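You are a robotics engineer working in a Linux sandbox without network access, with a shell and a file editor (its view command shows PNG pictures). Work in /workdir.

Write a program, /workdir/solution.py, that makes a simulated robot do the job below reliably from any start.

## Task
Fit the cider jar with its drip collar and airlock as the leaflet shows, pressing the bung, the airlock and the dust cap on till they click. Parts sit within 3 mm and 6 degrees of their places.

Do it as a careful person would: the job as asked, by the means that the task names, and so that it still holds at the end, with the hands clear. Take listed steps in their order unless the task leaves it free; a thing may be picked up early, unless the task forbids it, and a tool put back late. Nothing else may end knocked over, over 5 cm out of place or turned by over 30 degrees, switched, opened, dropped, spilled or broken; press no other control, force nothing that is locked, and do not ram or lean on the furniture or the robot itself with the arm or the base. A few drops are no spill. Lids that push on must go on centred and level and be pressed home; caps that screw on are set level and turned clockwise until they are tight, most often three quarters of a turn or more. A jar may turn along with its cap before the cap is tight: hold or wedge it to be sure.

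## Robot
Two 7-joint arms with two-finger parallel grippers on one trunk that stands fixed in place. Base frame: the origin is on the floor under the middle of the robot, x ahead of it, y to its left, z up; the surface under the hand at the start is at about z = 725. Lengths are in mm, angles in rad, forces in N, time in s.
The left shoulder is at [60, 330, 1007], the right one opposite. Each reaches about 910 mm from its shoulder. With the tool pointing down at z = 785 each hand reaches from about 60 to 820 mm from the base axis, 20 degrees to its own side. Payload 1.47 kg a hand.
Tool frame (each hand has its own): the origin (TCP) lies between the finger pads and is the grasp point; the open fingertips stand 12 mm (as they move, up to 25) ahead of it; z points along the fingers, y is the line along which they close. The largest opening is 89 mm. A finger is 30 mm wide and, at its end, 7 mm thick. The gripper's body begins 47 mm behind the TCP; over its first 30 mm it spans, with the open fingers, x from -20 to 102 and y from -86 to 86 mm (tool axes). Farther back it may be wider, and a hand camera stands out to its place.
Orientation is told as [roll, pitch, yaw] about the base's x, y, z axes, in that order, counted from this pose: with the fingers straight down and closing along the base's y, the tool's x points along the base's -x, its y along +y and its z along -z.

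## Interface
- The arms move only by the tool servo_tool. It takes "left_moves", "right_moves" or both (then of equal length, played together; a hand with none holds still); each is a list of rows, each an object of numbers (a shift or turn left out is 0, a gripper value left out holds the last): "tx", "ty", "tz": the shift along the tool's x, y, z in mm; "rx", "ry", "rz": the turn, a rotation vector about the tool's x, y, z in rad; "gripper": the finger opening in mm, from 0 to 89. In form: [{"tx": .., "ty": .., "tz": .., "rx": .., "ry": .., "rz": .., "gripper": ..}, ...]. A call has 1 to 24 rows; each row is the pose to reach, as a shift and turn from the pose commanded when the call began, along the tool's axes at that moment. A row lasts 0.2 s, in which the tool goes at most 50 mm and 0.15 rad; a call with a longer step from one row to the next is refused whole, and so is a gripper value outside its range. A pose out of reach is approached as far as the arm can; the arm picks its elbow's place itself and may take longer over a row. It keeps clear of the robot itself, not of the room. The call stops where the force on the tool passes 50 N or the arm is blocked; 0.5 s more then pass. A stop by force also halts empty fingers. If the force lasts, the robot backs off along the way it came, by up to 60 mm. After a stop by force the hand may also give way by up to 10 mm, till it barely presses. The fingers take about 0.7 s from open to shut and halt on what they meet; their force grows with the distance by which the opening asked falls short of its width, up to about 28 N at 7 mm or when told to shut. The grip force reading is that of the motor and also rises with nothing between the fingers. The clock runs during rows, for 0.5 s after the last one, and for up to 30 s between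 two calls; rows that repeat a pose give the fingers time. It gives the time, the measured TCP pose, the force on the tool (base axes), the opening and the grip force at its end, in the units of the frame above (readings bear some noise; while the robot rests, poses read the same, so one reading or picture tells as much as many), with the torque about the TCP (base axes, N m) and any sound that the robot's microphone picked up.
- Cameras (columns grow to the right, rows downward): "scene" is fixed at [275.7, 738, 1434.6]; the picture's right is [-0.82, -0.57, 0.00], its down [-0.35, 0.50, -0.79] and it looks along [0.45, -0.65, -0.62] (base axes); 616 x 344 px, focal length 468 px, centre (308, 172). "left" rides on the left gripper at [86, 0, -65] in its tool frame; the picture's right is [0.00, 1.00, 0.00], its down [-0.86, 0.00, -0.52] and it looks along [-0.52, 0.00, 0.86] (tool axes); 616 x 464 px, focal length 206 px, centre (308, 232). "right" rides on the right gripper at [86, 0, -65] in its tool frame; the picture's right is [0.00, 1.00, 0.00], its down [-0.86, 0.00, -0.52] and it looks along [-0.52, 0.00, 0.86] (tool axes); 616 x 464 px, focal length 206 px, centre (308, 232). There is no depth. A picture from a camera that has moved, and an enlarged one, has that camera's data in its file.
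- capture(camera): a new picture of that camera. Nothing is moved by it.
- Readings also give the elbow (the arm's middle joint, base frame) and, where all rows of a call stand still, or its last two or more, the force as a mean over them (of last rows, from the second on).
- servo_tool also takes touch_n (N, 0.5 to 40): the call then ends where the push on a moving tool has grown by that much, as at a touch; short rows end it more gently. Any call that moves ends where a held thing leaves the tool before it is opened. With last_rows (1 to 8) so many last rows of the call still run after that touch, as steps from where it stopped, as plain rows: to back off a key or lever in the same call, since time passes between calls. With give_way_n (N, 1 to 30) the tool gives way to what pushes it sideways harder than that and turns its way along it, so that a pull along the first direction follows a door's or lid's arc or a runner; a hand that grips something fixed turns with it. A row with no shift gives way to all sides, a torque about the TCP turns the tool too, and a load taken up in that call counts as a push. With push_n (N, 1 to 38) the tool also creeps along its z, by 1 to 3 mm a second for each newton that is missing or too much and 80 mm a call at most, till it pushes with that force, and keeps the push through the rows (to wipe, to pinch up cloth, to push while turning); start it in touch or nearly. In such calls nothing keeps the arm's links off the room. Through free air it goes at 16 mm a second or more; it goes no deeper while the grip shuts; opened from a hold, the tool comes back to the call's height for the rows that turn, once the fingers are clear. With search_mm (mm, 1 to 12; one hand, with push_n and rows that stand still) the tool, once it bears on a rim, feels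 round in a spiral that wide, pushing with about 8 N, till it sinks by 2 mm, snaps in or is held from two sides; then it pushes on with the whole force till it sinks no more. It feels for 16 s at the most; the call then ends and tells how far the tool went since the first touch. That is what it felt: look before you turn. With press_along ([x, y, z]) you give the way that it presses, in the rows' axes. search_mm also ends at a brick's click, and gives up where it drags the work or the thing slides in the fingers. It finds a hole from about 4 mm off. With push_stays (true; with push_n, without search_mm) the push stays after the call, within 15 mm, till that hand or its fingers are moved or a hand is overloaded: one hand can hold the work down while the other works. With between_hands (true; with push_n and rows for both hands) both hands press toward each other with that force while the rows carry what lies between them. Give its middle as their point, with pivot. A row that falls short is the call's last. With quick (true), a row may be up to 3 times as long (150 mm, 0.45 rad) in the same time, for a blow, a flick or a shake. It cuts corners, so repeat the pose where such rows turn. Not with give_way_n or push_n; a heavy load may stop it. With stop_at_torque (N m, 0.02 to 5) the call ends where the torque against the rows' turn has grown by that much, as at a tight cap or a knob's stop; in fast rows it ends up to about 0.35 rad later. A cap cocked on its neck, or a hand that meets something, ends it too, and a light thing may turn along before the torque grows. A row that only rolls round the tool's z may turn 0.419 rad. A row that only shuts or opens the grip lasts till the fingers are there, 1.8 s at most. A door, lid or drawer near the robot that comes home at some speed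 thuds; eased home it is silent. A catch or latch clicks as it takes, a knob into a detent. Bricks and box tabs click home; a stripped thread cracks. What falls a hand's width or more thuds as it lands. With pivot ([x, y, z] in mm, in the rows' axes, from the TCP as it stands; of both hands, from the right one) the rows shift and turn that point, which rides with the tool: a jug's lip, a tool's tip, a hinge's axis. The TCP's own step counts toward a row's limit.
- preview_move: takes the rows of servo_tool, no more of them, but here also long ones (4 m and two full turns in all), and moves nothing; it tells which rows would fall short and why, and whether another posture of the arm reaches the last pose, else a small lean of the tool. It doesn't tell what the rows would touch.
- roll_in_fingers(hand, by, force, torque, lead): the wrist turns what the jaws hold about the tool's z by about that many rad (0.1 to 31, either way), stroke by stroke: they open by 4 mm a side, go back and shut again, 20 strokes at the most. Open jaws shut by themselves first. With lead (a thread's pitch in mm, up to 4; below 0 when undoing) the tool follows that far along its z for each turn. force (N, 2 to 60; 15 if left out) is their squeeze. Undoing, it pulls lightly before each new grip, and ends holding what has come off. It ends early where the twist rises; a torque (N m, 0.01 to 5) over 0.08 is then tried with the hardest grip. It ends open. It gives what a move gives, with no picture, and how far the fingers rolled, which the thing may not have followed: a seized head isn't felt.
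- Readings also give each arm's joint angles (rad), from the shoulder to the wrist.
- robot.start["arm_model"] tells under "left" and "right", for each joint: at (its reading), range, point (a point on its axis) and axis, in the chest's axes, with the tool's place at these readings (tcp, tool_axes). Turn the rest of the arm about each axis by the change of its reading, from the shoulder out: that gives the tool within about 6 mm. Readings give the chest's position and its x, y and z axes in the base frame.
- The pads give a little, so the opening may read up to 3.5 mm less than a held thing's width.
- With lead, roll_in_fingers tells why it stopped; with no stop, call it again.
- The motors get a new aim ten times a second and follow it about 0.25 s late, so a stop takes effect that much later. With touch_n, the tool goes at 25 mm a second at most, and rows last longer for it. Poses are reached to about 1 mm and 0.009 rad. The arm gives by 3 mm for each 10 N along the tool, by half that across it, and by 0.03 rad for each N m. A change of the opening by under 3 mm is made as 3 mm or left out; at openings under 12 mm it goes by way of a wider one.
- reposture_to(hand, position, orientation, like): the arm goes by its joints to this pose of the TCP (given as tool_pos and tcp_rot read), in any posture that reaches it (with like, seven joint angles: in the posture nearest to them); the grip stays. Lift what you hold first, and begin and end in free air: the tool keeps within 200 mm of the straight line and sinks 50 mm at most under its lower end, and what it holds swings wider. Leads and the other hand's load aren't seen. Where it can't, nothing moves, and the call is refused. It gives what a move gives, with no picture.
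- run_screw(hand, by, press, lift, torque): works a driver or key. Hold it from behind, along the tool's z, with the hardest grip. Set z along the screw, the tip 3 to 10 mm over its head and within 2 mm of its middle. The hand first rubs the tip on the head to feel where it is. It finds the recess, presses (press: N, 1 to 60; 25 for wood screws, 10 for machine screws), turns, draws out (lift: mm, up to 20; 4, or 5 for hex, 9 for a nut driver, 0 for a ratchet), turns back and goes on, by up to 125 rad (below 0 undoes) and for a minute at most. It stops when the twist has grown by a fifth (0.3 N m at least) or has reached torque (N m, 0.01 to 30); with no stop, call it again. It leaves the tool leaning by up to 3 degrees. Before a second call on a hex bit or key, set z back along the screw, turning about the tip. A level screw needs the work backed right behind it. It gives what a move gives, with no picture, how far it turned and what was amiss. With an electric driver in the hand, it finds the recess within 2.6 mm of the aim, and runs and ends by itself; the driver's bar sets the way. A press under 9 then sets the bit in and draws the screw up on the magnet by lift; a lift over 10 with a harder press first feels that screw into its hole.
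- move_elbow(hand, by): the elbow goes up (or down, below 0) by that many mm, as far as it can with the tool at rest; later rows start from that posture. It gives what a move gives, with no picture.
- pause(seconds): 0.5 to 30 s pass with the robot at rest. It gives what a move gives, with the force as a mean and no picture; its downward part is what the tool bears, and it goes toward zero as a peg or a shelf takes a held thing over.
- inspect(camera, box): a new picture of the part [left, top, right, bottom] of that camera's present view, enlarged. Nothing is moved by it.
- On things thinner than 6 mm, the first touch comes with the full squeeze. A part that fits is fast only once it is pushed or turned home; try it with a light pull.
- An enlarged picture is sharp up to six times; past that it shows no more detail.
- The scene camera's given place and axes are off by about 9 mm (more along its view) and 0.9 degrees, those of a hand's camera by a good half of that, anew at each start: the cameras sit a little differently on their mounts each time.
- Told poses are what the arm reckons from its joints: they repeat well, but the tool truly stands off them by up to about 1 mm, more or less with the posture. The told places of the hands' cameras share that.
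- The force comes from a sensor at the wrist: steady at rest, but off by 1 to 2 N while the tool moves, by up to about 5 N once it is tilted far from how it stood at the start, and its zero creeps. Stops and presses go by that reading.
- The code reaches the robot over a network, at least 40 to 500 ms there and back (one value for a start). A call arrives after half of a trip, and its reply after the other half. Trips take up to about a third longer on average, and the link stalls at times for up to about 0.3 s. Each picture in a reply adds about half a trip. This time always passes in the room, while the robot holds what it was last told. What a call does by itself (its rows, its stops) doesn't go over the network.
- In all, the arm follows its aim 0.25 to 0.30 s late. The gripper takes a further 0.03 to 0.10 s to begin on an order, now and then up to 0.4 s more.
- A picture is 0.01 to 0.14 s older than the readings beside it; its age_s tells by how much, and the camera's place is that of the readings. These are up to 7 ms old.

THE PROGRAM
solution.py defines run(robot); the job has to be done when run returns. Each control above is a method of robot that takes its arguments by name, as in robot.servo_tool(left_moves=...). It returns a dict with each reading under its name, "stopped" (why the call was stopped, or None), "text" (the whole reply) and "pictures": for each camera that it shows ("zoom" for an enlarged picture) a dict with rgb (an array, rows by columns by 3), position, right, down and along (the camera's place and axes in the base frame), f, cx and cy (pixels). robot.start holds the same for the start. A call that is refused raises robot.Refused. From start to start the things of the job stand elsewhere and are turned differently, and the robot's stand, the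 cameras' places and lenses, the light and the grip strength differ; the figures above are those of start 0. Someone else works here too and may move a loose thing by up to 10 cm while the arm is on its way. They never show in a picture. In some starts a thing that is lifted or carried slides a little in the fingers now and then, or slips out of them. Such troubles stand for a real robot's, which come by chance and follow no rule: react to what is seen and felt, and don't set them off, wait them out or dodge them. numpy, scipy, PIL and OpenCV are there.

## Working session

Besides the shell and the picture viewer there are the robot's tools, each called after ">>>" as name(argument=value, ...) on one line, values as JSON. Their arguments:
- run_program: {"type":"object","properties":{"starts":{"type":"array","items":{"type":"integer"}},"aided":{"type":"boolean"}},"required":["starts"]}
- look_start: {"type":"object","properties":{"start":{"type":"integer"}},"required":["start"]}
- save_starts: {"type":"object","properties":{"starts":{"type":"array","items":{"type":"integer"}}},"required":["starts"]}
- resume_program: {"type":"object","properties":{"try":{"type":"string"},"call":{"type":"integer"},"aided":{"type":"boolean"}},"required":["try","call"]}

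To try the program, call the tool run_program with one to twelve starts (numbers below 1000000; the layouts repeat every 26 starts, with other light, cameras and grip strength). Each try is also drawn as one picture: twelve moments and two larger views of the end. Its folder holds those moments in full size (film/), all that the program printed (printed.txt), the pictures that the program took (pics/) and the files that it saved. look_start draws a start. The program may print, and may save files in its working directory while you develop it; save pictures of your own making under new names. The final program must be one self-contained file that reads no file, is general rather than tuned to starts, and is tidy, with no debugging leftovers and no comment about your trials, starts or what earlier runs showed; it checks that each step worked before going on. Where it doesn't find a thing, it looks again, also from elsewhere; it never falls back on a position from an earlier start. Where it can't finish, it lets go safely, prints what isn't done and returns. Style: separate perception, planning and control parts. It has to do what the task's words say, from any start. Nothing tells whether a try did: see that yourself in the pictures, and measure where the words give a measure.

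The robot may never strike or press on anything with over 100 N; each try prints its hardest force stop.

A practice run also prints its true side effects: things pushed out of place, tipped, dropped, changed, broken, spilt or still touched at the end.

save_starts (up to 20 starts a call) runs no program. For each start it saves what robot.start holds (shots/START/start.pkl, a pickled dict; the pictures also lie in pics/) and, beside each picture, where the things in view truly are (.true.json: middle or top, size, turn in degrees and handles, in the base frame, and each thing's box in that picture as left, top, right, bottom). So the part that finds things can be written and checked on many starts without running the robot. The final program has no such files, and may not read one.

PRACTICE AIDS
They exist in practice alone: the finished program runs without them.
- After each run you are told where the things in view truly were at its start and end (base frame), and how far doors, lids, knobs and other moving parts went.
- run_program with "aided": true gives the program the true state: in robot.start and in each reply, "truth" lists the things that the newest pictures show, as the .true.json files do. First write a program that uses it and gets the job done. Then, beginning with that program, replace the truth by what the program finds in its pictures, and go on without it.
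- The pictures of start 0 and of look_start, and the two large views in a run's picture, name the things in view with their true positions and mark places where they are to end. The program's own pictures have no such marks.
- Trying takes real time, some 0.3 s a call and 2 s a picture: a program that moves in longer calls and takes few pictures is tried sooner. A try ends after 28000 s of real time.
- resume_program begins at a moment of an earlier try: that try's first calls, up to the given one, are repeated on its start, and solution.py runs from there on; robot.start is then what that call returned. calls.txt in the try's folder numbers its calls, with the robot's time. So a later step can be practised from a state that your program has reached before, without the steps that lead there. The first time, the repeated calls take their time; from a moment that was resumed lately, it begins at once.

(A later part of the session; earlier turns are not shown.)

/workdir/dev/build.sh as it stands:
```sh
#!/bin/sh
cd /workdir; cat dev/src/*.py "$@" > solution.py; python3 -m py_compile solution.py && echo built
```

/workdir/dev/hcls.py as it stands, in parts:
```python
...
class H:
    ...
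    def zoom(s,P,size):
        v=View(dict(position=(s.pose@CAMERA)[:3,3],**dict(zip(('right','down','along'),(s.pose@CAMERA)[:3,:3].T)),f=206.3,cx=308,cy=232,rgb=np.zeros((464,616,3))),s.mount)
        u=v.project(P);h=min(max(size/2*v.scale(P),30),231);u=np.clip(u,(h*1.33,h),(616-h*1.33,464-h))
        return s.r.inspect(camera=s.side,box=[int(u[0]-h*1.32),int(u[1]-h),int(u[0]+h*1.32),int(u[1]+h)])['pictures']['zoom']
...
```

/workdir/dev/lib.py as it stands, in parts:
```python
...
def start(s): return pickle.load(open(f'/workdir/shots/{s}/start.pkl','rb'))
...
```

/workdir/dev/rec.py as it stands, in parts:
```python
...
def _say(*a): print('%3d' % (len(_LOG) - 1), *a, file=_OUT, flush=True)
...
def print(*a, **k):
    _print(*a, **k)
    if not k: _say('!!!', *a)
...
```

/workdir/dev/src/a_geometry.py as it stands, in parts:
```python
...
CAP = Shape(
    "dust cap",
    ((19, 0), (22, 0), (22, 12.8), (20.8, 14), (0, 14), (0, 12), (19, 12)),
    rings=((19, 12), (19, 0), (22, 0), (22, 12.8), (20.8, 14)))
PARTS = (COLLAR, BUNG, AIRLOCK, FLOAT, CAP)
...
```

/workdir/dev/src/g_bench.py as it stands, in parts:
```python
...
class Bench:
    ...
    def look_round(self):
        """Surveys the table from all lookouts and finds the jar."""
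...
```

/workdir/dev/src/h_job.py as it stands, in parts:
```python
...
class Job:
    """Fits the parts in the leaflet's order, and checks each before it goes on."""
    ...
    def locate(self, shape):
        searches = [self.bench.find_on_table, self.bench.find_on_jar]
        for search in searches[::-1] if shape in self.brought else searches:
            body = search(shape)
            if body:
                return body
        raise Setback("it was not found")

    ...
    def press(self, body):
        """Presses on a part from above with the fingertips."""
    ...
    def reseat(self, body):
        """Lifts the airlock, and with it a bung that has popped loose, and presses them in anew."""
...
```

>>> run_program(starts=[1100,1101,1102,1103,1104,1105,1106,1107,1108,1109,1110,1111])

```text
start 1100: the program ran to its end; ended at 461 s after 328 calls; force stops 0; side effects: none; picture: runs/069_start1100/film.png
truly, at the start (base frame, mm): cider jar middle [599.0, 141.0, 807.0], turned 135.0 degrees; drip collar middle [764.0, 547.0, 733.0], turned -169.0 degrees; float middle [669.0, 349.0, 745.0], turned 159.0 degrees; bung middle [754.0, 338.0, 742.0], turned 135.0 degrees; airlock middle [663.0, -41.0, 743.0], turned -175.0 degrees; dust cap middle [771.0, -133.0, 732.0], turned 84.0 degrees
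truly, at the end (base frame, mm): cider jar middle [599.0, 141.0, 807.0], turned 135.0 degrees; drip collar middle [600.0, 140.0, 871.0], turned 159.0 degrees; float middle [599.0, 140.0, 932.0], turned 124.0 degrees; bung middle [599.0, 141.0, 892.0], turned 112.0 degrees; airlock middle [599.0, 141.0, 922.0], turned -146.0 degrees; dust cap middle [599.0, 141.0, 960.0], turned 117.0 degrees
drip collar: the fingers met something on the way to it
All parts are fitted.

start 1101: the program ran to its end; ended at 340 s after 247 calls; force stops 0; side effects: none; picture: runs/069_start1101/film.png
truly, at the start (base frame, mm): cider jar middle [545.0, 86.0, 807.0], turned -153.0 degrees; drip collar middle [635.0, 367.0, 733.0], turned 136.0 degrees; float middle [640.0, -99.0, 745.0], turned -158.0 degrees; bung middle [731.0, 44.0, 742.0], turned 161.0 degrees; airlock middle [547.0, -71.0, 743.0], turned 19.0 degrees; dust cap middle [619.0, -252.0, 732.0], turned -12.0 degrees
truly, at the end (base frame, mm): cider jar middle [545.0, 86.0, 807.0], turned -153.0 degrees; drip collar middle [544.0, 86.0, 871.0], turned 113.0 degrees; float middle [545.0, 86.0, 932.0], turned -148.0 degrees; bung middle [545.0, 86.0, 892.0], turned 161.0 degrees; airlock middle [545.0, 86.0, 922.0], turned 157.0 degrees; dust cap middle [545.0, 86.0, 960.0], turned 22.0 degrees
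All parts are fitted.

start 1102: the program ran to its end; ended at 399 s after 288 calls; force stops 0; side effects: none; picture: runs/069_start1102/film.png
truly, at the start (base frame, mm): cider jar middle [628.0, 194.0, 807.0], turned -80.0 degrees; drip collar middle [620.0, 481.0, 733.0], turned -37.0 degrees; float middle [599.0, 20.0, 745.0], turned 92.0 degrees; bung middle [678.0, 357.0, 742.0], turned -143.0 degrees; airlock middle [813.0, 190.0, 743.0], turned -110.0 degrees; dust cap middle [499.0, -14.0, 732.0], turned -177.0 degrees; airlock holder middle [690.0, 10.0, 739.0], turned -90.0 degrees
truly, at the end (base frame, mm): cider jar middle [628.0, 194.0, 807.0], turned -80.0 degrees; drip collar middle [628.0, 194.0, 871.0], turned -58.0 degrees; float middle [629.0, 194.0, 932.0], turned 115.0 degrees; bung middle [628.0, 194.0, 892.0], turned -154.0 degrees; airlock middle [628.0, 194.0, 922.0], turned 90.0 degrees; dust cap middle [628.0, 194.0, 960.0], turned -155.0 degrees
drip collar: the fingers met something on the way to it
All parts are fitted.

start 1103: the program ran to its end; ended at 496 s after 325 calls; force stops 0; side effects: none; picture: runs/069_start1103/film.png
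truly, at the start (base frame, mm): cider jar middle [485.0, 127.0, 807.0], turned -32.0 degrees; drip collar middle [652.0, 340.0, 733.0], turned -133.0 degrees; float middle [632.0, -87.0, 745.0], turned 164.0 degrees; bung middle [656.0, 85.0, 742.0], turned 98.0 degrees; airlock middle [831.0, -36.0, 743.0], turned -138.0 degrees; dust cap middle [623.0, -202.0, 732.0], turned -119.0 degrees; airlock holder middle [740.0, -140.0, 739.0], turned -90.0 degrees
truly, at the end (base frame, mm): cider jar middle [485.0, 127.0, 807.0], turned -32.0 degrees; drip collar middle [486.0, 127.0, 871.0], turned -163.0 degrees; float middle [485.0, 128.0, 932.0], turned -175.0 degrees; bung middle [485.0, 127.0, 892.0], turned 110.0 degrees; airlock middle [485.0, 127.0, 922.0], turned -143.0 degrees; dust cap middle [485.0, 127.0, 960.0], turned -87.0 degrees
All parts are fitted.

start 1104: the program ran to its end; ended at 454 s after 280 calls; force stops 0; side effects: none; picture: runs/069_start1104/film.png
truly, at the start (base frame, mm): cider jar middle [534.0, 156.0, 807.0], turned -23.0 degrees; drip collar middle [611.0, 311.0, 733.0], turned -3.0 degrees; float middle [770.0, 258.0, 745.0], turned 16.0 degrees; bung middle [649.0, 535.0, 742.0], turned -131.0 degrees; airlock middle [793.0, 159.0, 743.0], turned -109.0 degrees; dust cap middle [622.0, -148.0, 732.0], turned 89.0 degrees; airlock holder middle [740.0, 10.0, 739.0], turned -90.0 degrees
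truly, at the end (base frame, mm): cider jar middle [534.0, 156.0, 807.0], turned -23.0 degrees; drip collar middle [534.0, 155.0, 871.0], turned -20.0 degrees; float middle [534.0, 156.0, 932.0], turned 4.0 degrees; bung middle [534.0, 156.0, 892.0], turned -162.0 degrees; airlock middle [534.0, 156.0, 922.0], turned 80.0 degrees; dust cap middle [534.0, 156.0, 960.0], turned 114.0 degrees
airlock: it is not where it was
All parts are fitted.

start 1105: the program ran to its end; ended at 367 s after 248 calls; force stops 0; side effects: none; picture: runs/069_start1105/film.png
truly, at the start (base frame, mm): cider jar middle [529.0, 352.0, 807.0], turned 45.0 degrees; drip collar middle [705.0, 281.0, 733.0], turned -113.0 degrees; float middle [761.0, 29.0, 745.0], turned -105.0 degrees; bung middle [620.0, 166.0, 742.0], turned -69.0 degrees; airlock middle [679.0, 130.0, 743.0], turned -90.0 degrees; dust cap middle [524.0, -317.0, 732.0], turned -77.0 degrees
truly, at the end (base frame, mm): cider jar middle [529.0, 352.0, 807.0], turned 45.0 degrees; drip collar middle [530.0, 353.0, 871.0], turned -102.0 degrees; float middle [530.0, 353.0, 929.0], turned -81.0 degrees; bung middle [529.0, 352.0, 889.0], turned -46.0 degrees; airlock middle [529.0, 352.0, 918.0], turned 169.0 degrees; dust cap middle [529.0, 352.0, 956.0], turned -21.0 degrees
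All parts are fitted.

start 1106: the program ran to its end; ended at 444 s after 295 calls; force stops 0; side effects: none; picture: runs/069_start1106/film.png
truly, at the start (base frame, mm): cider jar middle [476.0, 131.0, 807.0], turned 151.0 degrees; drip collar middle [482.0, 299.0, 733.0], turned 105.0 degrees; float middle [676.0, 48.0, 745.0], turned -24.0 degrees; bung middle [504.0, 443.0, 742.0], turned 8.0 degrees; airlock middle [553.0, -152.0, 743.0], turned -110.0 degrees; dust cap middle [515.0, -44.0, 732.0], turned 53.0 degrees
truly, at the end (base frame, mm): cider jar middle [476.0, 131.0, 807.0], turned 151.0 degrees; drip collar middle [476.0, 131.0, 871.0], turned 82.0 degrees; float middle [476.0, 131.0, 932.0], turned 71.0 degrees; bung middle [476.0, 131.0, 892.0], turned -70.0 degrees; airlock middle [476.0, 131.0, 922.0], turned -114.0 degrees; dust cap middle [476.0, 131.0, 960.0], turned 64.0 degrees
float: it left the fingers
All parts are fitted.

start 1107: the program ran to its end; ended at 482 s after 339 calls; force stops 0; side effects: none; picture: runs/069_start1107/film.png
truly, at the start (base frame, mm): cider jar middle [729.0, 155.0, 807.0], turned -16.0 degrees; drip collar middle [572.0, 176.0, 733.0], turned -95.0 degrees; float middle [544.0, 106.0, 745.0], turned 118.0 degrees; bung middle [832.0, -73.0, 742.0], turned 59.0 degrees; airlock middle [585.0, -115.0, 743.0], turned 83.0 degrees; dust cap middle [606.0, -242.0, 732.0], turned -76.0 degrees
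truly, at the end (base frame, mm): cider jar middle [729.0, 155.0, 807.0], turned -16.0 degrees; drip collar middle [729.0, 156.0, 871.0], turned -39.0 degrees; float middle [729.0, 155.0, 932.0], turned 125.0 degrees; bung middle [729.0, 155.0, 892.0], turned 93.0 degrees; airlock middle [729.0, 155.0, 922.0], turned 156.0 degrees; dust cap middle [729.0, 155.0, 960.0], turned -42.0 degrees
bung: it is not where it was
All parts are fitted.

start 1108: the program ran to its end; ended at 500 s after 306 calls; force stops 0; side effects: none; picture: runs/069_start1108/film.png
truly, at the start (base frame, mm): cider jar middle [720.0, 137.0, 807.0], turned 165.0 degrees; drip collar middle [613.0, 407.0, 733.0], turned 127.0 degrees; float middle [640.0, -14.0, 745.0], turned 21.0 degrees; bung middle [860.0, -50.0, 742.0], turned 145.0 degrees; airlock middle [649.0, -140.0, 743.0], turned -140.0 degrees; dust cap middle [603.0, -244.0, 732.0], turned -41.0 degrees
truly, at the end (base frame, mm): cider jar middle [720.0, 137.0, 807.0], turned 165.0 degrees; drip collar middle [720.0, 137.0, 871.0], turned 93.0 degrees; float middle [640.0, -14.0, 745.0], turned 21.0 degrees; bung middle [938.0, -14.0, 742.0], turned 142.0 degrees; airlock middle [649.0, -140.0, 743.0], turned -140.0 degrees; dust cap middle [603.0, -244.0, 732.0], turned -41.0 degrees
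bung: it is not where it was
bung: no arm can take it where it lies
bung: no arm can take it where it lies
bung: no arm can take it where it lies
bung: no arm can take it where it lies
bung: no arm can take it where it lies
bung: no arm can take it where it lies
bung: no arm can take it where it lies
Not fitted: bung, airlock, float, dust cap.

start 1109: the program ran to its end; ended at 482 s after 285 calls; force stops 0; side effects: none; picture: runs/069_start1109/film.png
truly, at the start (base frame, mm): cider jar middle [528.0, -9.0, 807.0], turned -152.0 degrees; drip collar middle [712.0, 320.0, 733.0], turned -63.0 degrees; float middle [838.0, 41.0, 745.0], turned 142.0 degrees; bung middle [633.0, 268.0, 742.0], turned 69.0 degrees; airlock middle [713.0, 57.0, 743.0], turned -68.0 degrees; dust cap middle [630.0, -219.0, 732.0], turned 101.0 degrees; airlock holder middle [740.0, -90.0, 739.0], turned -90.0 degrees
truly, at the end (base frame, mm): cider jar middle [528.0, -9.0, 807.0], turned -152.0 degrees; drip collar middle [528.0, -9.0, 871.0], turned -145.0 degrees; float middle [528.0, -9.0, 932.0], turned 137.0 degrees; bung middle [528.0, -9.0, 892.0], turned 35.0 degrees; airlock middle [528.0, -9.0, 922.0], turned 147.0 degrees; dust cap middle [528.0, -9.0, 960.0], turned 138.0 degrees
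drip collar: it is not where it was
All parts are fitted.

start 1110: the program ran to its end; ended at 408 s after 253 calls; force stops 0; side effects: none; picture: runs/069_start1110/film.png
truly, at the start (base frame, mm): cider jar middle [608.0, 20.0, 807.0], turned -172.0 degrees; drip collar middle [538.0, 212.0, 733.0], turned -179.0 degrees; float middle [793.0, -8.0, 745.0], turned -90.0 degrees; bung middle [609.0, 280.0, 742.0], turned -152.0 degrees; airlock middle [495.0, -191.0, 743.0], turned -179.0 degrees; dust cap middle [623.0, -367.0, 732.0], turned 162.0 degrees; airlock holder middle [690.0, -140.0, 739.0], turned -90.0 degrees
truly, at the end (base frame, mm): cider jar middle [608.0, 20.0, 807.0], turned -172.0 degrees; drip collar middle [609.0, 20.0, 871.0], turned 158.0 degrees; float middle [608.0, 21.0, 932.0], turned -81.0 degrees; bung middle [608.0, 20.0, 892.0], turned -163.0 degrees; airlock middle [608.0, 20.0, 922.0], turned -146.0 degrees; dust cap middle [608.0, 20.0, 960.0], turned -165.0 degrees
All parts are fitted.

start 1111: the program ran to its end; ended at 503 s after 296 calls; force stops 0; side effects: none; picture: runs/069_start1111/film.png
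truly, at the start (base frame, mm): cider jar middle [601.0, 282.0, 807.0], turned -44.0 degrees; drip collar middle [675.0, 50.0, 733.0], turned -148.0 degrees; float middle [715.0, -386.0, 745.0], turned -113.0 degrees; bung middle [508.0, 96.0, 742.0], turned 135.0 degrees; airlock middle [514.0, -196.0, 743.0], turned 143.0 degrees; dust cap middle [619.0, -140.0, 732.0], turned -149.0 degrees
truly, at the end (base frame, mm): cider jar middle [601.0, 282.0, 807.0], turned -44.0 degrees; drip collar middle [601.0, 283.0, 871.0], turned -125.0 degrees; float middle [602.0, 282.0, 932.0], turned -55.0 degrees; bung middle [601.0, 282.0, 892.0], turned 157.0 degrees; airlock middle [601.0, 282.0, 922.0], turned -134.0 degrees; dust cap middle [601.0, 282.0, 960.0], turned -117.0 degrees
float: it is not where it was
All parts are fitted.
```

```bash
cd /workdir; d=runs/069_start1105; awk 'NR>70{printf "%s:%s ", $1, substr($4,1,3)}' $d/calls.txt; echo; cat > /tmp/e.py <<'E'
exec(open('/workdir/dev/lib.py').read())
d=sys.argv[1]
ids=[int(l.split()[0]) for l in open(d+'/calls.txt') if l.split()[-1] in('inspect','capture')]
fs=sorted(f for f in glob.glob(d+'/pics/*.png') if not f.split('/')[-1].startswith('000'))
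print([(i,f.split('/')[-1][:3]) for i,f in zip(ids,fs) if i>70])
E
python3 /tmp/e.py $d; ls runs/069_start1108/film;  python3 - <<'E'
import cv2,glob,numpy as np
f=sorted(glob.glob('/workdir/runs/069_start1108/film/*.png'))
z=sorted(glob.glob('/workdir/runs/069_start1108/pics/*zoom.png'))
print([x[-12:-9] for x in z])
ims=[cv2.resize(cv2.imread(x),(480,360)) for x in z[13:16]+z[17:18]]
cv2.imwrite('/workdir/dev/a.png',np.hstack(ims))
E
```

```text
71:ser 72:ser 73:ser 74:ser 75:ins 76:rep 77:ins 78:ser 79:rep 80:rep 81:ins 82:ser 83:ins 84:ser 85:ser 86:ser 87:ins 88:rep 89:rep 90:ins 91:ins 92:ser 93:ins 94:ser 95:ins 96:ser 97:ser 98:ser 99:ser 100:ser 101:ser 102:ser 103:ser 104:ser 105:ser 106:ser 107:ser 108:ser 109:ser 110:ser 111:ser 112:ser 113:ser 114:ser 115:ser 116:ser 117:ins 118:rep 119:rep 120:ins 121:ser 122:rep 123:rep 124:ins 125:ser 126:ins 127:ser 128:ser 129:ser 130:ins 131:rep 132:rep 133:rep 134:rep 135:ins 136:ins 137:ser 138:ins 139:ser 140:ins 141:ser 142:ser 143:ser 144:ser 145:ser 146:ser 147:ser 148:ser 149:ser 150:ser 151:ser 152:ser 153:ser 154:ser 155:ser 156:ins 157:rep 158:rep 159:rep 160:rep 161:ins 162:ser 163:rep 164:ins 165:ser 166:ins 167:ser 168:ser 169:ser 170:ins 171:rep 172:rep 173:ins 174:ins 175:ser 176:ins 177:ser 178:ins 179:ser 180:ser 181:ser 182:ser 183:ser 184:ser 185:ins 186:ins 187:rep 188:rep 189:rep 190:ins 191:rep 192:ser 193:rep 194:rep 195:rep 196:ins 197:ser 198:ins 199:ser 200:ser 201:ser 202:ins 203:rep 204:rep 205:ins 206:ins 207:ser 208:ins 209:ser 210:ins 211:ser 212:ser 213:ser 214:ser 215:ser 216:ins 217:rep 218:rep 219:ser 220:rep 221:rep 222:rep 223:ins 224:ser 225:ser 226:ser 227:ser 228:ser 229:ser 230:ser 231:ser 232:ser 233:ser 234:ser 235:ser 236:ser 237:ser 238:ser 239:ser 240:ser 241:ser 242:ser 243:ser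 244:ser 245:ins 246:rep 247:rep 248:rep 
[(75, '092'), (77, '095'), (81, '100'), (83, '102'), (87, '107'), (90, '111'), (91, '112'), (93, '114'), (95, '116'), (117, '142'), (120, '145'), (124, '150'), (126, '152'), (130, '157'), (135, '162'), (136, '163'), (138, '166'), (140, '168'), (156, '186'), (161, '191'), (164, '195'), (166, '197'), (170, '202'), (173, '205'), (174, '206'), (176, '208'), (178, '210'), (185, '218'), (186, '219'), (190, '223'), (196, '230'), (198, '232'), (202, '237'), (205, '240'), (206, '241'), (208, '243'), (210, '245'), (216, '252'), (223, '259'), (245, '283')]
00_0s.png
01_24s.png
02_48s.png
03_74s.png
04_98s.png
05_129s.png
06_164s.png
07_209s.png
08_264s.png
09_331s.png
10_417s.png
11_500s.png
['013', '016', '021', '023', '055', '060', '065', '068', '073', '076', '077', '080', '083', '090', '096', '100', '102', '137', '143', '173', '178', '207', '213', '241', '247', '275', '280', '308', '313', '341', '346']
```

View /workdir/dev/a.png

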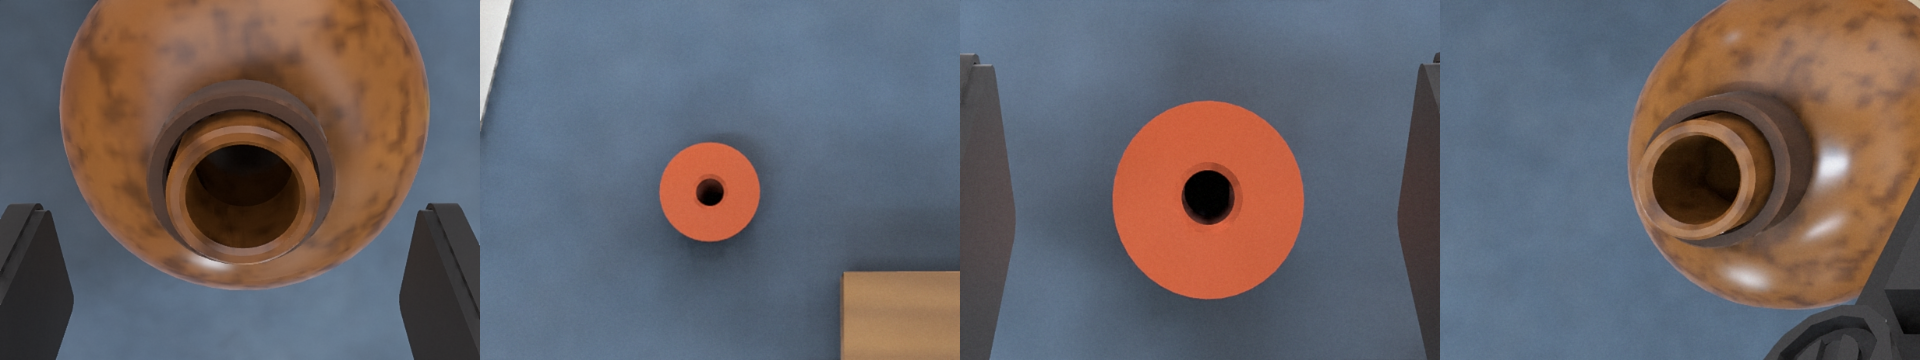

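```bash
cd /workdir; sed -e 's/^for i,sh,op in .*/for i,sh,op in [(117,BUNG,51),(136,BUNG,37),(140,BUNG,37),(156,AIRLOCK,51),(174,AIRLOCK,25),(185,AIRLOCK,39),(206,AIRLOCK,44),(216,CAP,58),(223,CAP,70),(245,CAP,70)]:/' dev/t53.py > /tmp/e.py; python3 /tmp/e.py runs/069_start1105; sed -n '141,156p;223,246p' runs/069_start1105/calls.txt | awk '{printf "%s:%s ", $1,$2}'; echo; cut -c1-150 runs/057_start1053/trace.txt | sed -n '/lower/,$p' | grep -n "nudge\|<<\|press\|lower" | sed -n '1,200p' | tail -62
```

```text
117 bung [529.71 352.88 893.  ] [-0.01 -0.    1.  ] 0.83 | 117 bung [530.03 351.75 901.67] [0.01 0.   1.  ] 0.74 | 
136 bung [529.58 351.88 893.84] [-0.01  0.08  1.  ] 0.46 | 136 bung [525.05 354.71 892.96] [ 0.04 -0.03  1.  ] 0.24 | 
140 bung [529.19 352.15 892.18] [0.02 0.07 1.  ] 0.52 | 140 bung [534.44 348.52 887.7 ] [-0.01 -0.06  1.  ] 0.35 | 
156 airlock [529.35 353.2  921.94] [ 0. -0.  1.] 0.82 | 156 airlock [524.28 353.13 924.13] [-0.07 -0.01  1.  ] 0.58 | 
174 airlock [533.77 353.53 922.43] [0.07 0.01 1.  ] 0.58 | 174 airlock [532.24 352.29 918.27] [0.05 0.   1.  ] 0.64 | 
185 airlock [529.75 353.06 921.99] [-0. -0.  1.] 0.79 | 185 airlock [532.26 351.09 925.98] [0.06 0.   1.  ] 0.60 | 
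206 airlock [529.37 352.92 921.66] [-0.01  0.    1.  ] 0.91 | 206 airlock [526.84 351.44 929.65] [-0.04  0.    1.  ] 0.92 | 
216 dust cap [529.35 353.15 961.13] [-0.01  0.    1.  ] 0.72 | 216 dust cap [525.71 350.96 969.38] [-0.01  0.01  1.  ] 0.71 | 
223 dust cap [532.33 358.98 962.34] [0.02 0.04 1.  ] 0.66 | 223 dust cap [530.08 351.69 962.27] [0.01 0.   1.  ] 0.81 | 
245 dust cap [532.21 358.87 958.02] [-0.    0.05  1.  ] 0.67 | 245 dust cap [530.09 351.6  957.43] [-0.  0.  1.] 0.80 | 
141:206.0 142:207.3 143:212.0 144:213.3 145:214.6 146:215.9 147:217.2 148:218.5 149:219.8 150:221.1 151:222.4 152:223.7 153:225.0 154:226.9 155:228.8 156:229.0 223:329.8 224:331.7 225:333.8 226:335.3 227:336.6 228:338.8 229:340.1 230:341.4 231:342.7 232:344.0 233:345.2 234:346.5 235:347.8 236:349.1 237:350.4 238:351.6 239:352.9 240:354.2 241:355.5 242:356.8 243:358.5 244:359.9 245:360.2 246:362.4 
24: 95 lower left  t=158 real 259
25: 96       nudge [0. 0. 0.]  at [530.39 352.48 937.69] F [ 0.08  0.06 -0.21]
26: 97     <<  stopped in row 10 (left hand): the force on the tool changed
27: 98       nudge [-0.22 -0.01 -1.5 ] [ 0.7 -2.2  4. ] at [530.79 352.98 921.59] F [-0.57  0.06  2.53]
28: 99       nudge [-0.35  0.   -1.5 ] [ 0.7 -2.2  3.9] at [530.99 352.97 921.49] F [-2.18  0.14  6.25]
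29:100       nudge [-0.7   0.02 -1.5 ] [ 3.1  0.8 -0.9] at [530.69 352.77 921.49] F [-0.14 -0.47  6.94]
30:101       nudge [-0.26 -0.11 -1.5 ] [-0.5 -3.4 -1. ] at [530.78 352.87 921.5 ] F [-1.14 -0.41 10.14]
31:102       nudge [-0.48 -0.1  -1.5 ] [-0.5 -4.6 -0.9] at [530.79 352.67 921.49] F [-0.16  0.09 10.98]
32:103       nudge [-0.26  0.01 -1.5 ] [-2.3 -2.8 -1. ] at [531.09 352.97 921.39] F [-2.41  0.27 14.48]
33:104       nudge [-0.75  0.05 -1.5 ] [ 1.9 -0.4 -0.4] at [530.89 352.87 921.39] F [-0.28 -0.67 15.  ]
34:105       nudge [-0.29 -0.16 -1.5 ] [ 0.1 -2.2  0.2] at [530.89 352.87 921.29] F [-1.57 -0.63 18.11]
35:106       nudge [-0.44 -0.14 -0.6 ] [ 0.1 -2.2  0.2] at [530.79 352.77 921.29] F [ 0.37 -0.05 17.72]
36:107       nudge [-0.14 -0.02 -1.5 ] [-1.1 -3.4  0.2] at [531.09 352.87 921.19] F [-0.97  0.03 20.62]
37:108       nudge [-0.3  0.  -0.6] [ 0.7  0.8 -0.3] at [531.09 352.87 921.19] F [-0.89 -0.04 20.68]
38:109     << snap 
39:109       nudge [-0.29 -0.01 -0.6 ] [ 0.7  0.8 -0.3] at [530.29 352.97 919.99] F [-0.06  0.79 20.87]
63:165     <<  stopped in row 7 (right hand): the held thing left the tool;
86:223 lower right  t=371 real 567
87:224       nudge [0. 0. 0.]  at [521.07 340.36 973.84] F [1.97 1.01 3.79]
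88:226       nudge [-0.13 -0.19 -1.5 ] [ 1.8 -1.9  2.9] at [521.57 340.16 942.63] F [-0.43 -0.19  2.91]
89:227       nudge [-0.22 -0.23 -1.5 ] [ 1.2 -3.1  2.7] at [521.77 340.06 942.63] F [0.25 0.09 4.08]
90:228       nudge [-0.07 -0.17 -1.5 ] [-2.5 -0.7 -0.5] at [521.57 339.86 942.53] F [0.7  0.65 4.91]
91:229       nudge [ 0.03 -0.04 -1.5 ] [-2.5 -2.5 -0.3] at [521.56 339.67 942.53] F [0.54 0.51 6.47]
92:230       nudge [-0.01 -0.07 -1.5 ] [ 2.3 -5.  -1.6] at [521.67 339.86 942.53] F [0.65 0.64 7.88]
93:231       nudge [ 0.02 -0.04 -1.5 ] [-1.9 -3.1 -0.3] at [521.57 339.86 942.53] F [ 0.25 -0.07  9.01]
94:232       nudge [-0.07 -0.2  -1.5 ] [-1.9 -3.1 -0.4] at [521.46 339.96 942.43] F [-0.07 -0.45 10.22]
95:233       nudge [-0.14 -0.28 -1.5 ] [ 3.5 -2.5 -0.4] at [521.47 340.06 942.43] F [-0.14 -0.79 11.23]
96:234       nudge [-0.16 -0.36 -1.5 ] [-1.9 -2.5  0.7] at [521.57 339.76 942.43] F [ 1.77  1.98 11.54]
97:235       nudge [ 0.26  0.25 -1.5 ] [-0.7 -3.2 -0.7] at [521.66 339.96 942.43] F [ 0.01  0.34 13.55]
98:236       nudge [-0.05  0.   -0.6 ] [ 3.5 -0.7 -0. ] at [521.87 339.76 942.43] F [-0.42 -0.31 14.62]
99:237       nudge [-0.14 -0.14 -0.6 ] [-2.5 -2.  -1.5] at [521.56 339.76 942.43] F [ 1.04  1.56 14.44]
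100:238       nudge [ 0.18  0.27 -0.6 ] [ 3.5 -1.9  0.1] at [521.57 340.16 942.44] F [-0.4  -1.26 15.57]
101:239       nudge [-0.14 -0.35 -0.6 ] [-2.4 -0.7  3. ] at [521.87 339.96 942.33] F [ 0.27 -0.09 15.78]
102:240       nudge [ 0.01 -0.09 -0.6 ] [-1.9 -0.8 -1.2] at [521.46 339.86 942.33] F [ 0.54  0.65 16.26]
103:241       nudge [ 0.07  0.07 -0.6 ] [ 3.5 -2.5  0.3] at [521.87 340.06 942.34] F [-0.37 -0.3  17.04]
104:242       nudge [-0.13 -0.14 -0.6 ] [-3.1  0.5  0.4] at [521.67 339.86 942.33] F [ 0.56  0.5  16.99]
105:243       nudge [ 0.07  0.04 -0.6 ] [-1.3 -0.7  0.9] at [521.66 339.96 942.33] F [ 0.72  0.95 17.64]
106:244       nudge [ 0.11  0.13 -0.6 ] [ 3.5 -0.7  0.2] at [521.66 339.86 942.33] F [ 0.57  1.07 17.61]
107:245     << snap 
108:245       nudge [ 0.07  0.16 -0.6 ] [ 2.3 -0.7  0.2] at [521.77 339.96 941.13] F [ 0.61  0.77 18.11]
130:273 lower left  t=453 real 703
131:274       nudge [0. 0. 0.]  at [ 529.31  352.3  1025.69] F [ 0.35 -0.12  0.58]
153:303 lower right  t=504 real 782
154:304       nudge [0. 0. 0.]  at [525.91 347.05 996.92] F [-0.66 -1.2  -1.02]
158:308 press dust cap t=511 real 792
162:316       nudge [0. 0. 0.]  at [515.93 337.07 995.06] F [0.85 0.88 0.97]
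163:317     <<  stopped in row 8 (right hand): the force on the tool changed
164:318       nudge [-0.13 -0.19 -1.5 ] [ 0.5 -1.5 -0.2] at [516.03 336.68 988.05] F [-0.19  0.01  2.74]
165:319       nudge [-0.17 -0.18 -1.5 ] [-0.7 -3.3  0.5] at [516.03 336.88 987.95] F [-0.29 -0.11  3.85]
166:320       nudge [-0.19 -0.21 -1.5 ] [ 0.8 -1.8  2.3] at [516.13 336.48 987.85] F [-0.38  0.61  4.57]
167:321       nudge [-0.21 -0.05 -1.5 ] [-1.8 -1.7  0.5] at [515.83 336.38 987.55] F [0.1  0.5  5.88]
168:322       nudge [-0.11 -0.08 -1.5 ] [-0.8 -4.4  0.9] at [516.03 336.68 987.56] F [-0.42 -0.17  7.03]
169:323       nudge [-0.14 -0.11 -0.6 ] [ 0.1 -0.4  0.2] at [515.83 336.28 987.45] F [0.15 0.86 7.45]
170:324       nudge [-0.02  0.11 -0.6 ] [-1.8 -1.7  0.5] at [515.73 336.18 987.45] F [-0.08  0.53  7.55]
171:325       nudge [-0.07  0.04 -0.6 ] [-1.8 -1.7  0.5] at [515.93 336.48 987.45] F [-0.57 -0.48  8.54]
172:326       nudge [-0.18 -0.18 -0.6 ] [-1.3 -2.4  0.5] at [515.93 336.58 987.45] F [-0.38 -0.2   8.55]
173:327       nudge [-0.13 -0.12 -0.6 ] [-0.1 -2.7  0.2] at [515.62 336.37 987.26] F [0.3  0.44 8.85]
174:328       nudge [ 0.02  0.02 -0.6 ] [-1.2  2.7 -2.7] at [515.12 336.58 986.95] F [ 0.3  -0.56  9.25]
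175:329       nudge [ 0.02 -0.2  -0.6 ] [ 3.3 -3.9 -0.3] at [515.33 336.37 987.06] F [-0.06 -0.07  9.96]
176:330     << snap 
177:330       nudge [-0.06 -0.09 -0.6 ] [-2.4  1.6 -2.1] at [515.63 336.27 986.66] F [0.57 0.89 9.65]
178:331       nudge [ 0.98  0.82 13.6 ] [ 7.2 21.4 -0.7] at [515.63 336.47 989.06] F [-0.23 -0.22  0.59]
```

```bash
cd /workdir; cat > solution.py <<'E'
def run(robot):
    r = robot.start
    print({k: v for k, v in r.items() if k in ('heard', 'stopped', 'right_tool_pos', 'right_mean force', 'right_wrist_torque', 'right_tcp_rot')})
    r = robot.capture(camera='right')
    print(r.get('heard'), [(t['name'], t['centre']) for t in r.get('truth', [])])
E
```

```text
(no output)
```

>>> resume_program(try="069_start1105", call=240, aided=true)

```text
start 1105: the program ran to its end; ended at 355 s after 1 calls; force stops 0; side effects: cj cap is still touched; picture: runs/070_start1105/film.png
truly, at the start (base frame, mm): cider jar middle [529.0, 352.0, 807.0], turned 45.0 degrees; drip collar middle [705.0, 281.0, 733.0], turned -113.0 degrees; float middle [761.0, 29.0, 745.0], turned -105.0 degrees; bung middle [620.0, 166.0, 742.0], turned -69.0 degrees; airlock middle [679.0, 130.0, 743.0], turned -90.0 degrees; dust cap middle [524.0, -317.0, 732.0], turned -77.0 degrees
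truly, at the end (base frame, mm): cider jar middle [529.0, 352.0, 807.0], turned 45.0 degrees; drip collar middle [530.0, 353.0, 871.0], turned -102.0 degrees; float middle [530.0, 353.0, 932.0], turned -81.0 degrees; bung middle [529.0, 352.0, 892.0], turned -46.0 degrees; airlock middle [529.0, 352.0, 922.0], turned 169.0 degrees; dust cap middle [529.0, 352.0, 960.0], turned -21.0 degrees
{'stopped': None, 'right_tool_pos': [517.4, 337.8, 987.7], 'right_tcp_rot': [-0.663, 1.237, -2.796], 'right_mean force': [-0.05, 0.81, 10.32], 'right_wrist_torque': [0.08, -0.04, 0.01]}
None [('cider jar', [529.0, 352.0, 807.0]), ('drip collar', [530.0, 353.0, 871.0]), ('float', [530.0, 353.0, 932.0]), ('bung', [529.0, 352.0, 892.0]), ('airlock', [529.0, 352.0, 922.0]), ('dust cap', [529.0, 352.0, 960.0])]
```

>>> resume_program(try="069_start1105", call=241, aided=true)

```text
start 1105: the program ran to its end; ended at 356 s after 1 calls; force stops 0; side effects: cj cap is still touched; picture: runs/071_start1105/film.png
truly, at the start (base frame, mm): cider jar middle [529.0, 352.0, 807.0], turned 45.0 degrees; drip collar middle [705.0, 281.0, 733.0], turned -113.0 degrees; float middle [761.0, 29.0, 745.0], turned -105.0 degrees; bung middle [620.0, 166.0, 742.0], turned -69.0 degrees; airlock middle [679.0, 130.0, 743.0], turned -90.0 degrees; dust cap middle [524.0, -317.0, 732.0], turned -77.0 degrees
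truly, at the end (base frame, mm): cider jar middle [529.0, 352.0, 807.0], turned 45.0 degrees; drip collar middle [530.0, 353.0, 871.0], turned -102.0 degrees; float middle [530.0, 353.0, 929.0], turned -81.0 degrees; bung middle [529.0, 352.0, 888.0], turned -46.0 degrees; airlock middle [529.0, 352.0, 918.0], turned 169.0 degrees; dust cap middle [529.0, 352.0, 956.0], turned -21.0 degrees
{'stopped': None, 'right_tool_pos': [517.3, 337.3, 984.0], 'right_tcp_rot': [-0.642, 1.229, -2.775], 'right_mean force': [0.5, 1.09, 8.43], 'right_wrist_torque': [0.04, -0.04, -0.02], 'heard': 'snap'}
None [('cider jar', [529.0, 352.0, 807.0]), ('drip collar', [530.0, 353.0, 871.0]), ('float', [530.0, 353.0, 929.0]), ('bung', [529.0, 352.0, 888.0]), ('airlock', [529.0, 352.0, 918.0]), ('dust cap', [529.0, 352.0, 956.0])]
```

>>> resume_program(try="069_start1105", call=242, aided=true)

```text
start 1105: the program ran to its end; ended at 357 s after 1 calls; force stops 0; side effects: none; picture: runs/072_start1105/film.png
truly, at the start (base frame, mm): cider jar middle [529.0, 352.0, 807.0], turned 45.0 degrees; drip collar middle [705.0, 281.0, 733.0], turned -113.0 degrees; float middle [761.0, 29.0, 745.0], turned -105.0 degrees; bung middle [620.0, 166.0, 742.0], turned -69.0 degrees; airlock middle [679.0, 130.0, 743.0], turned -90.0 degrees; dust cap middle [524.0, -317.0, 732.0], turned -77.0 degrees
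truly, at the end (base frame, mm): cider jar middle [529.0, 352.0, 807.0], turned 45.0 degrees; drip collar middle [530.0, 353.0, 871.0], turned -102.0 degrees; float middle [530.0, 353.0, 929.0], turned -81.0 degrees; bung middle [529.0, 352.0, 889.0], turned -46.0 degrees; airlock middle [529.0, 352.0, 918.0], turned 169.0 degrees; dust cap middle [529.0, 352.0, 956.0], turned -21.0 degrees
{'stopped': None, 'right_tool_pos': [517.1, 336.9, 986.4], 'right_tcp_rot': [-0.642, 1.229, -2.775], 'right_mean force': [0.54, 1.17, 0.47], 'right_wrist_torque': [-0.06, 0.04, -0.02]}
None [('cider jar', [529.0, 352.0, 807.0]), ('drip collar', [530.0, 353.0, 871.0]), ('float', [530.0, 353.0, 929.0]), ('bung', [529.0, 352.0, 889.0]), ('airlock', [529.0, 352.0, 918.0]), ('dust cap', [529.0, 352.0, 956.0])]
```

```bash
cd /workdir; cat > /tmp/q3.py <<'E'
import re,glob,numpy as np,collections
rows=collections.defaultdict(list)
for f in sorted(glob.glob('runs/0*/trace.txt')):
    if int(f[5:8])<37: continue
    ctx=None;seq=[];snd=''
    for l in open(f):
        m=re.match(r' *(\d+) (lower|press|reseat|deliver|fetch|find_on_jar) ?(.*?) +t=',l)
        if m:
            if m.group(2) in('fetch','find_on_jar'): part=m.group(3).replace(' left','').replace(' right','')
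            if m.group(2) in('lower','press','reseat'): ctx=m.group(2)+' '+(m.group(3) if m.group(2)!='lower' else part);seq=[]
        m=re.match(r' *\d+ +<< (snap|pop).*',l)
        if m: snd=l.split('<<')[1].strip()
        m=re.match(r' *(\d+) +nudge \[(.*?)\].* at \[(.*?)\] F \[(.*?)\]',l)
        if m:
            d,p,F=(np.array(m.group(i).split(),float) for i in(2,3,4))
            if d[2]<0: seq.append((p,F,d))
            else: seq=[]
            if snd and seq:
                z5=[p[2] for p,F,_ in seq[:-1] if F[2]>5]
                if z5: rows[ctx].append((z5[0]-p[2],seq[-2][0][2]-p[2],seq[-2][1][2],-sum(s[2][2] for s in seq),f[5:-10],snd,p[:2].round()))
                seq=[]
            snd=''
for k,v in rows.items():
    a=np.array([x[:4] for x in v]);print(k,len(v),'travel pct',np.percentile(a[:,0],[0,50,90,100]).round(1),'last',np.percentile(a[:,1],[0,50,90,100]).round(1),'F',np.percentile(a[:,2],[0,10,50,90,100]).round(1),'lag',np.percentile(a[:,3],[0,50,90,100]).round(1))
    for x in v:
        if x[0]>2 or 'pop' in x[5]: print('    %.1f %.1f F %.1f lag %.1f'%x[:4],*x[4:])
E
python3 /tmp/q3.py
```

```text
lower bung 40 travel pct [0.2 1.4 2.1 5.9] last [0.  1.  1.5 2.4] F [18.5 19.6 20.6 21.2 22.1] lag [11.7 17.2 22.2 25.8]
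    5.9 1.3 F 18.5 lag 21.9 039_start54 snap [696. 136.]
    2.4 1.7 F 19.7 lag 17.4 039_start56 snap [575. 117.]
    2.1 1.7 F 19.7 lag 15.3 040_start62 snap [634. 189.]
    2.1 1.3 F 20.3 lag 17.1 041_start56 snap [575. 118.]
    2.4 1.0 F 21.1 lag 20.1 041_start59 snap [568. -33.]
    2.8 2.4 F 19.4 lag 19.8 041_start72 snap [725. 387.]
lower airlock 49 travel pct [0.7 1.2 1.3 1.7] last [0.4 0.8 1.1 1.3] F [14.5 15.1 16.7 17.5 17.8] lag [ 7.2 13.3 18.5 21. ]
press dust cap 42 travel pct [0.8 1.2 1.6 1.7] last [0.2 0.4 0.7 0.9] F [ 8.7  9.1  9.8 10.3 10.5] lag [ 8.4 10.5 13.2 13.8]
reseat dust cap 4 travel pct [1.1 1.3 1.7 1.9] last [0.7 0.9 1.1 1.1] F [18.1 18.8 20.3 20.6 20.7] lag [21.3 25.8 30.2 30.9]
press bung 11 travel pct [1.  1.1 1.2 1.4] last [0.7 0.8 1.  1. ] F [17.2 18.7 20.  20.5 20.9] lag [15.  17.7 19.2 20.7]
reseat airlock 1 travel pct [2.1 2.1 2.1 2.1] last [0.9 0.9 0.9 0.9] F [19.4 19.4 19.4 19.4 19.4] lag [29.7 29.7 29.7 29.7]
    2.1 0.9 F 19.4 lag 29.7 037_start71 snap [592. 274.]
None 1 travel pct [1.4 1.4 1.4 1.4] last [0.8 0.8 0.8 0.8] F [20.8 20.8 20.8 20.8 20.8] lag [33.6 33.6 33.6 33.6]
```

```bash
cd /workdir; cat > /tmp/n.py <<'E'
def _run(robot):
    global PRESS_LIMIT
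    for side in ('left', 'right'): robot.start['pictures'][side] = robot.capture(camera=side)['pictures'][side]
    job = Job(robot); b = job.bench
    b.fitted += PARTS[:4]; b.sounds += ['snap'] * 3; job.brought.add(CAP)
    b.look_round()
    body = job.locate(CAP)
    PRESS_LIMIT = 15.0
    body = job.press(body)
    PRESS_LIMIT = 36.0
    b.sounds += ['pop', 'snap']
    body = job.reseat(body)
    _say(b.sounds)
E
dev/build.sh dev/rec.py /tmp/n.py
```

```text
built
```

>>> resume_program(try="069_start1105", call=244, aided=true)

```text
start 1105: the program ran to its end; ended at 521 s after 119 calls; force stops 0; side effects: none; picture: runs/073_start1105/film.png
truly, at the start (base frame, mm): cider jar middle [529.0, 352.0, 807.0], turned 45.0 degrees; drip collar middle [705.0, 281.0, 733.0], turned -113.0 degrees; float middle [761.0, 29.0, 745.0], turned -105.0 degrees; bung middle [620.0, 166.0, 742.0], turned -69.0 degrees; airlock middle [679.0, 130.0, 743.0], turned -90.0 degrees; dust cap middle [524.0, -317.0, 732.0], turned -77.0 degrees
truly, at the end (base frame, mm): cider jar middle [529.0, 352.0, 807.0], turned 45.0 degrees; drip collar middle [530.0, 353.0, 871.0], turned -102.0 degrees; float middle [530.0, 353.0, 932.0], turned -81.0 degrees; bung middle [529.0, 352.0, 892.0], turned -47.0 degrees; airlock middle [529.0, 352.0, 922.0], turned 169.0 degrees; dust cap middle [529.0, 352.0, 960.0], turned -22.0 degrees
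```

```bash
cd /workdir; cut -c1-150 runs/073_start1105/trace.txt | sed -n '/press/,$p' | sed -e 's/nudge \[.*\] at/at/' -e 's/  */ /g' | awk '/<<|press|reseat|grip|fit_|recog|snap/{print prev; print; getline; print; next}{prev=$0}' | uniq | head -70
```

```text
 47 press dust cap t=420 real 138
 50 grip right 70.0 -> 70.4 0.0

 54 fit_freely dust cap [530.6 352.53 956.82] [-0. -0. 1.] sup 0.81 n 175 ev 62 ERR [1.6 0.53 0.82] 0.3s
 55 grip right 0.0 -> 0.0 20.5
 58 nudge [0. 0. 0.] at [518.15 337.76 991.74] F [0.13 0.96 1.04]
 59 << stopped in row 7 (right hand): the force on the tool changed
 60 at [518.25 337.56 985.14] F [-0.1 0.3 2.27]
 80 at [518.25 338.67 985.94] F [-0.22 -0.02 0.38]
 82 grip right 70.0 -> 70.0 0.0
 82 find_on_jar dust cap right t=472 real 262
 80 at [518.25 338.67 985.94] F [-0.22 -0.02 0.38]
 83 recognise_on_jar dust cap [530.57 352.46 957.09] [ 0. -0. 1.] sup 0.80 n 175 ev 61 ERR [1.57 0.46 1.09] 0.3s
 83 reseat dust cap t=472 real 264
 80 at [518.25 338.67 985.94] F [-0.22 -0.02 0.38]
 84 grip right 70.0 -> 70.0 0.1
 89 fit_freely dust cap [530.32 352.28 956.63] [-0. 0. 1.] sup 0.91 n 155 ev 72 ERR [1.32 0.28 0.63] 0.2s
 80 at [518.25 338.67 985.94] F [-0.22 -0.02 0.38]
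 91 grip right 28.0 -> 36.8 27.7
 92 nudge [0. 0. 0.] at [523.2 341.87 926.96] F [ 0.1 0.03 -0.37]
 96 nudge [0.14 0.29 1.5 ] at [523.3 341.88 927.06] F [ 0.88 1.68 -12.98]
 97 << pop 
 97 nudge [0.19 0.37 1.5 ] at [524.39 343.27 942.67] F [-0.89 -1.18 0.35]
114 at [522.8 341.67 931.06] F [ 0.88 1.42 16.38]
115 << snap 
115 at [523.3 341.77 930.06] F [ 0.24 0.65 17.72]
116 at [523.2 341.77 930.06] F [ 0.63 1.28 10. ]
117 grip right 70.0 -> 69.6 0.1
118 find_on_jar dust cap right t=520 real 375
116 at [523.2 341.77 930.06] F [ 0.63 1.28 10. ]
119 recognise_on_jar dust cap [530.49 352.57 960.14] [-0. -0. 1.] sup 0.92 n 176 ev 82 ERR [1.49 0.57 0.14] 0.2s
119 ['snap', 'snap', 'snap', 'pop', 'snap', 'pop', 'snap']
```

```bash
cd /workdir; cat > /tmp/q4.py <<'E'
import re,glob,numpy as np,collections
rows=collections.defaultdict(list)
for f in sorted(glob.glob('runs/0*/trace.txt')):
    if int(f[5:8])<37: continue
    for l in open(f):
        m=re.match(r' *(\d+) +recognise_on_jar (.*?) \[(.*?)\] \[(.*?)\] sup (\S+) n (\d+) ev (\S+) +ERR \[(.*?)\]',l)
        if m and float(m.group(5))>0.6:
            e=np.array(m.group(8).split(),float)
            if np.linalg.norm(e)<8: rows[m.group(2)].append((e[2],f[5:-10],m.group(1),m.group(5)))
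for k,v in rows.items():
    a=np.array([x[0] for x in v]);print(k,len(a),a.mean().round(2),a.std().round(2),np.percentile(a,[0,2,10,50,90,98,100]).round(1),[x for x in v if x[0]<-1.8])
E
python3 /tmp/q4.py
```

```text
drip collar 55 -0.0 0.5 [-1.1 -1.  -0.7 -0.   0.6  0.9  1. ] []
bung 70 0.74 0.65 [-0.8 -0.7 -0.1  0.7  1.5  1.8  1.9] []
airlock 50 -0.68 0.9 [-3.4 -3.2 -1.6 -0.5  0.3  0.6  0.7] [(np.float64(-3.2), '039_start58', '154', '0.83'), (np.float64(-3.45), '040_start65', '309', '0.84'), (np.float64(-2.98), '041_start58', '293', '0.84')]
float 50 -0.26 0.7 [-2.5 -2.  -1.2 -0.2  0.6  0.7  1.1] [(np.float64(-1.98), '039_start75', '189', '0.90'), (np.float64(-2.48), '041_start58', '504', '0.74')]
dust cap 99 -0.36 0.98 [-3.7 -3.  -1.4 -0.3  0.8  1.2  1.4] [(np.float64(-3.68), '037_start65', '239', '0.80'), (np.float64(-2.89), '039_start58', '245', '0.79'), (np.float64(-3.35), '040_start65', '726', '0.79'), (np.float64(-2.99), '041_start58', '661', '0.80')]
```

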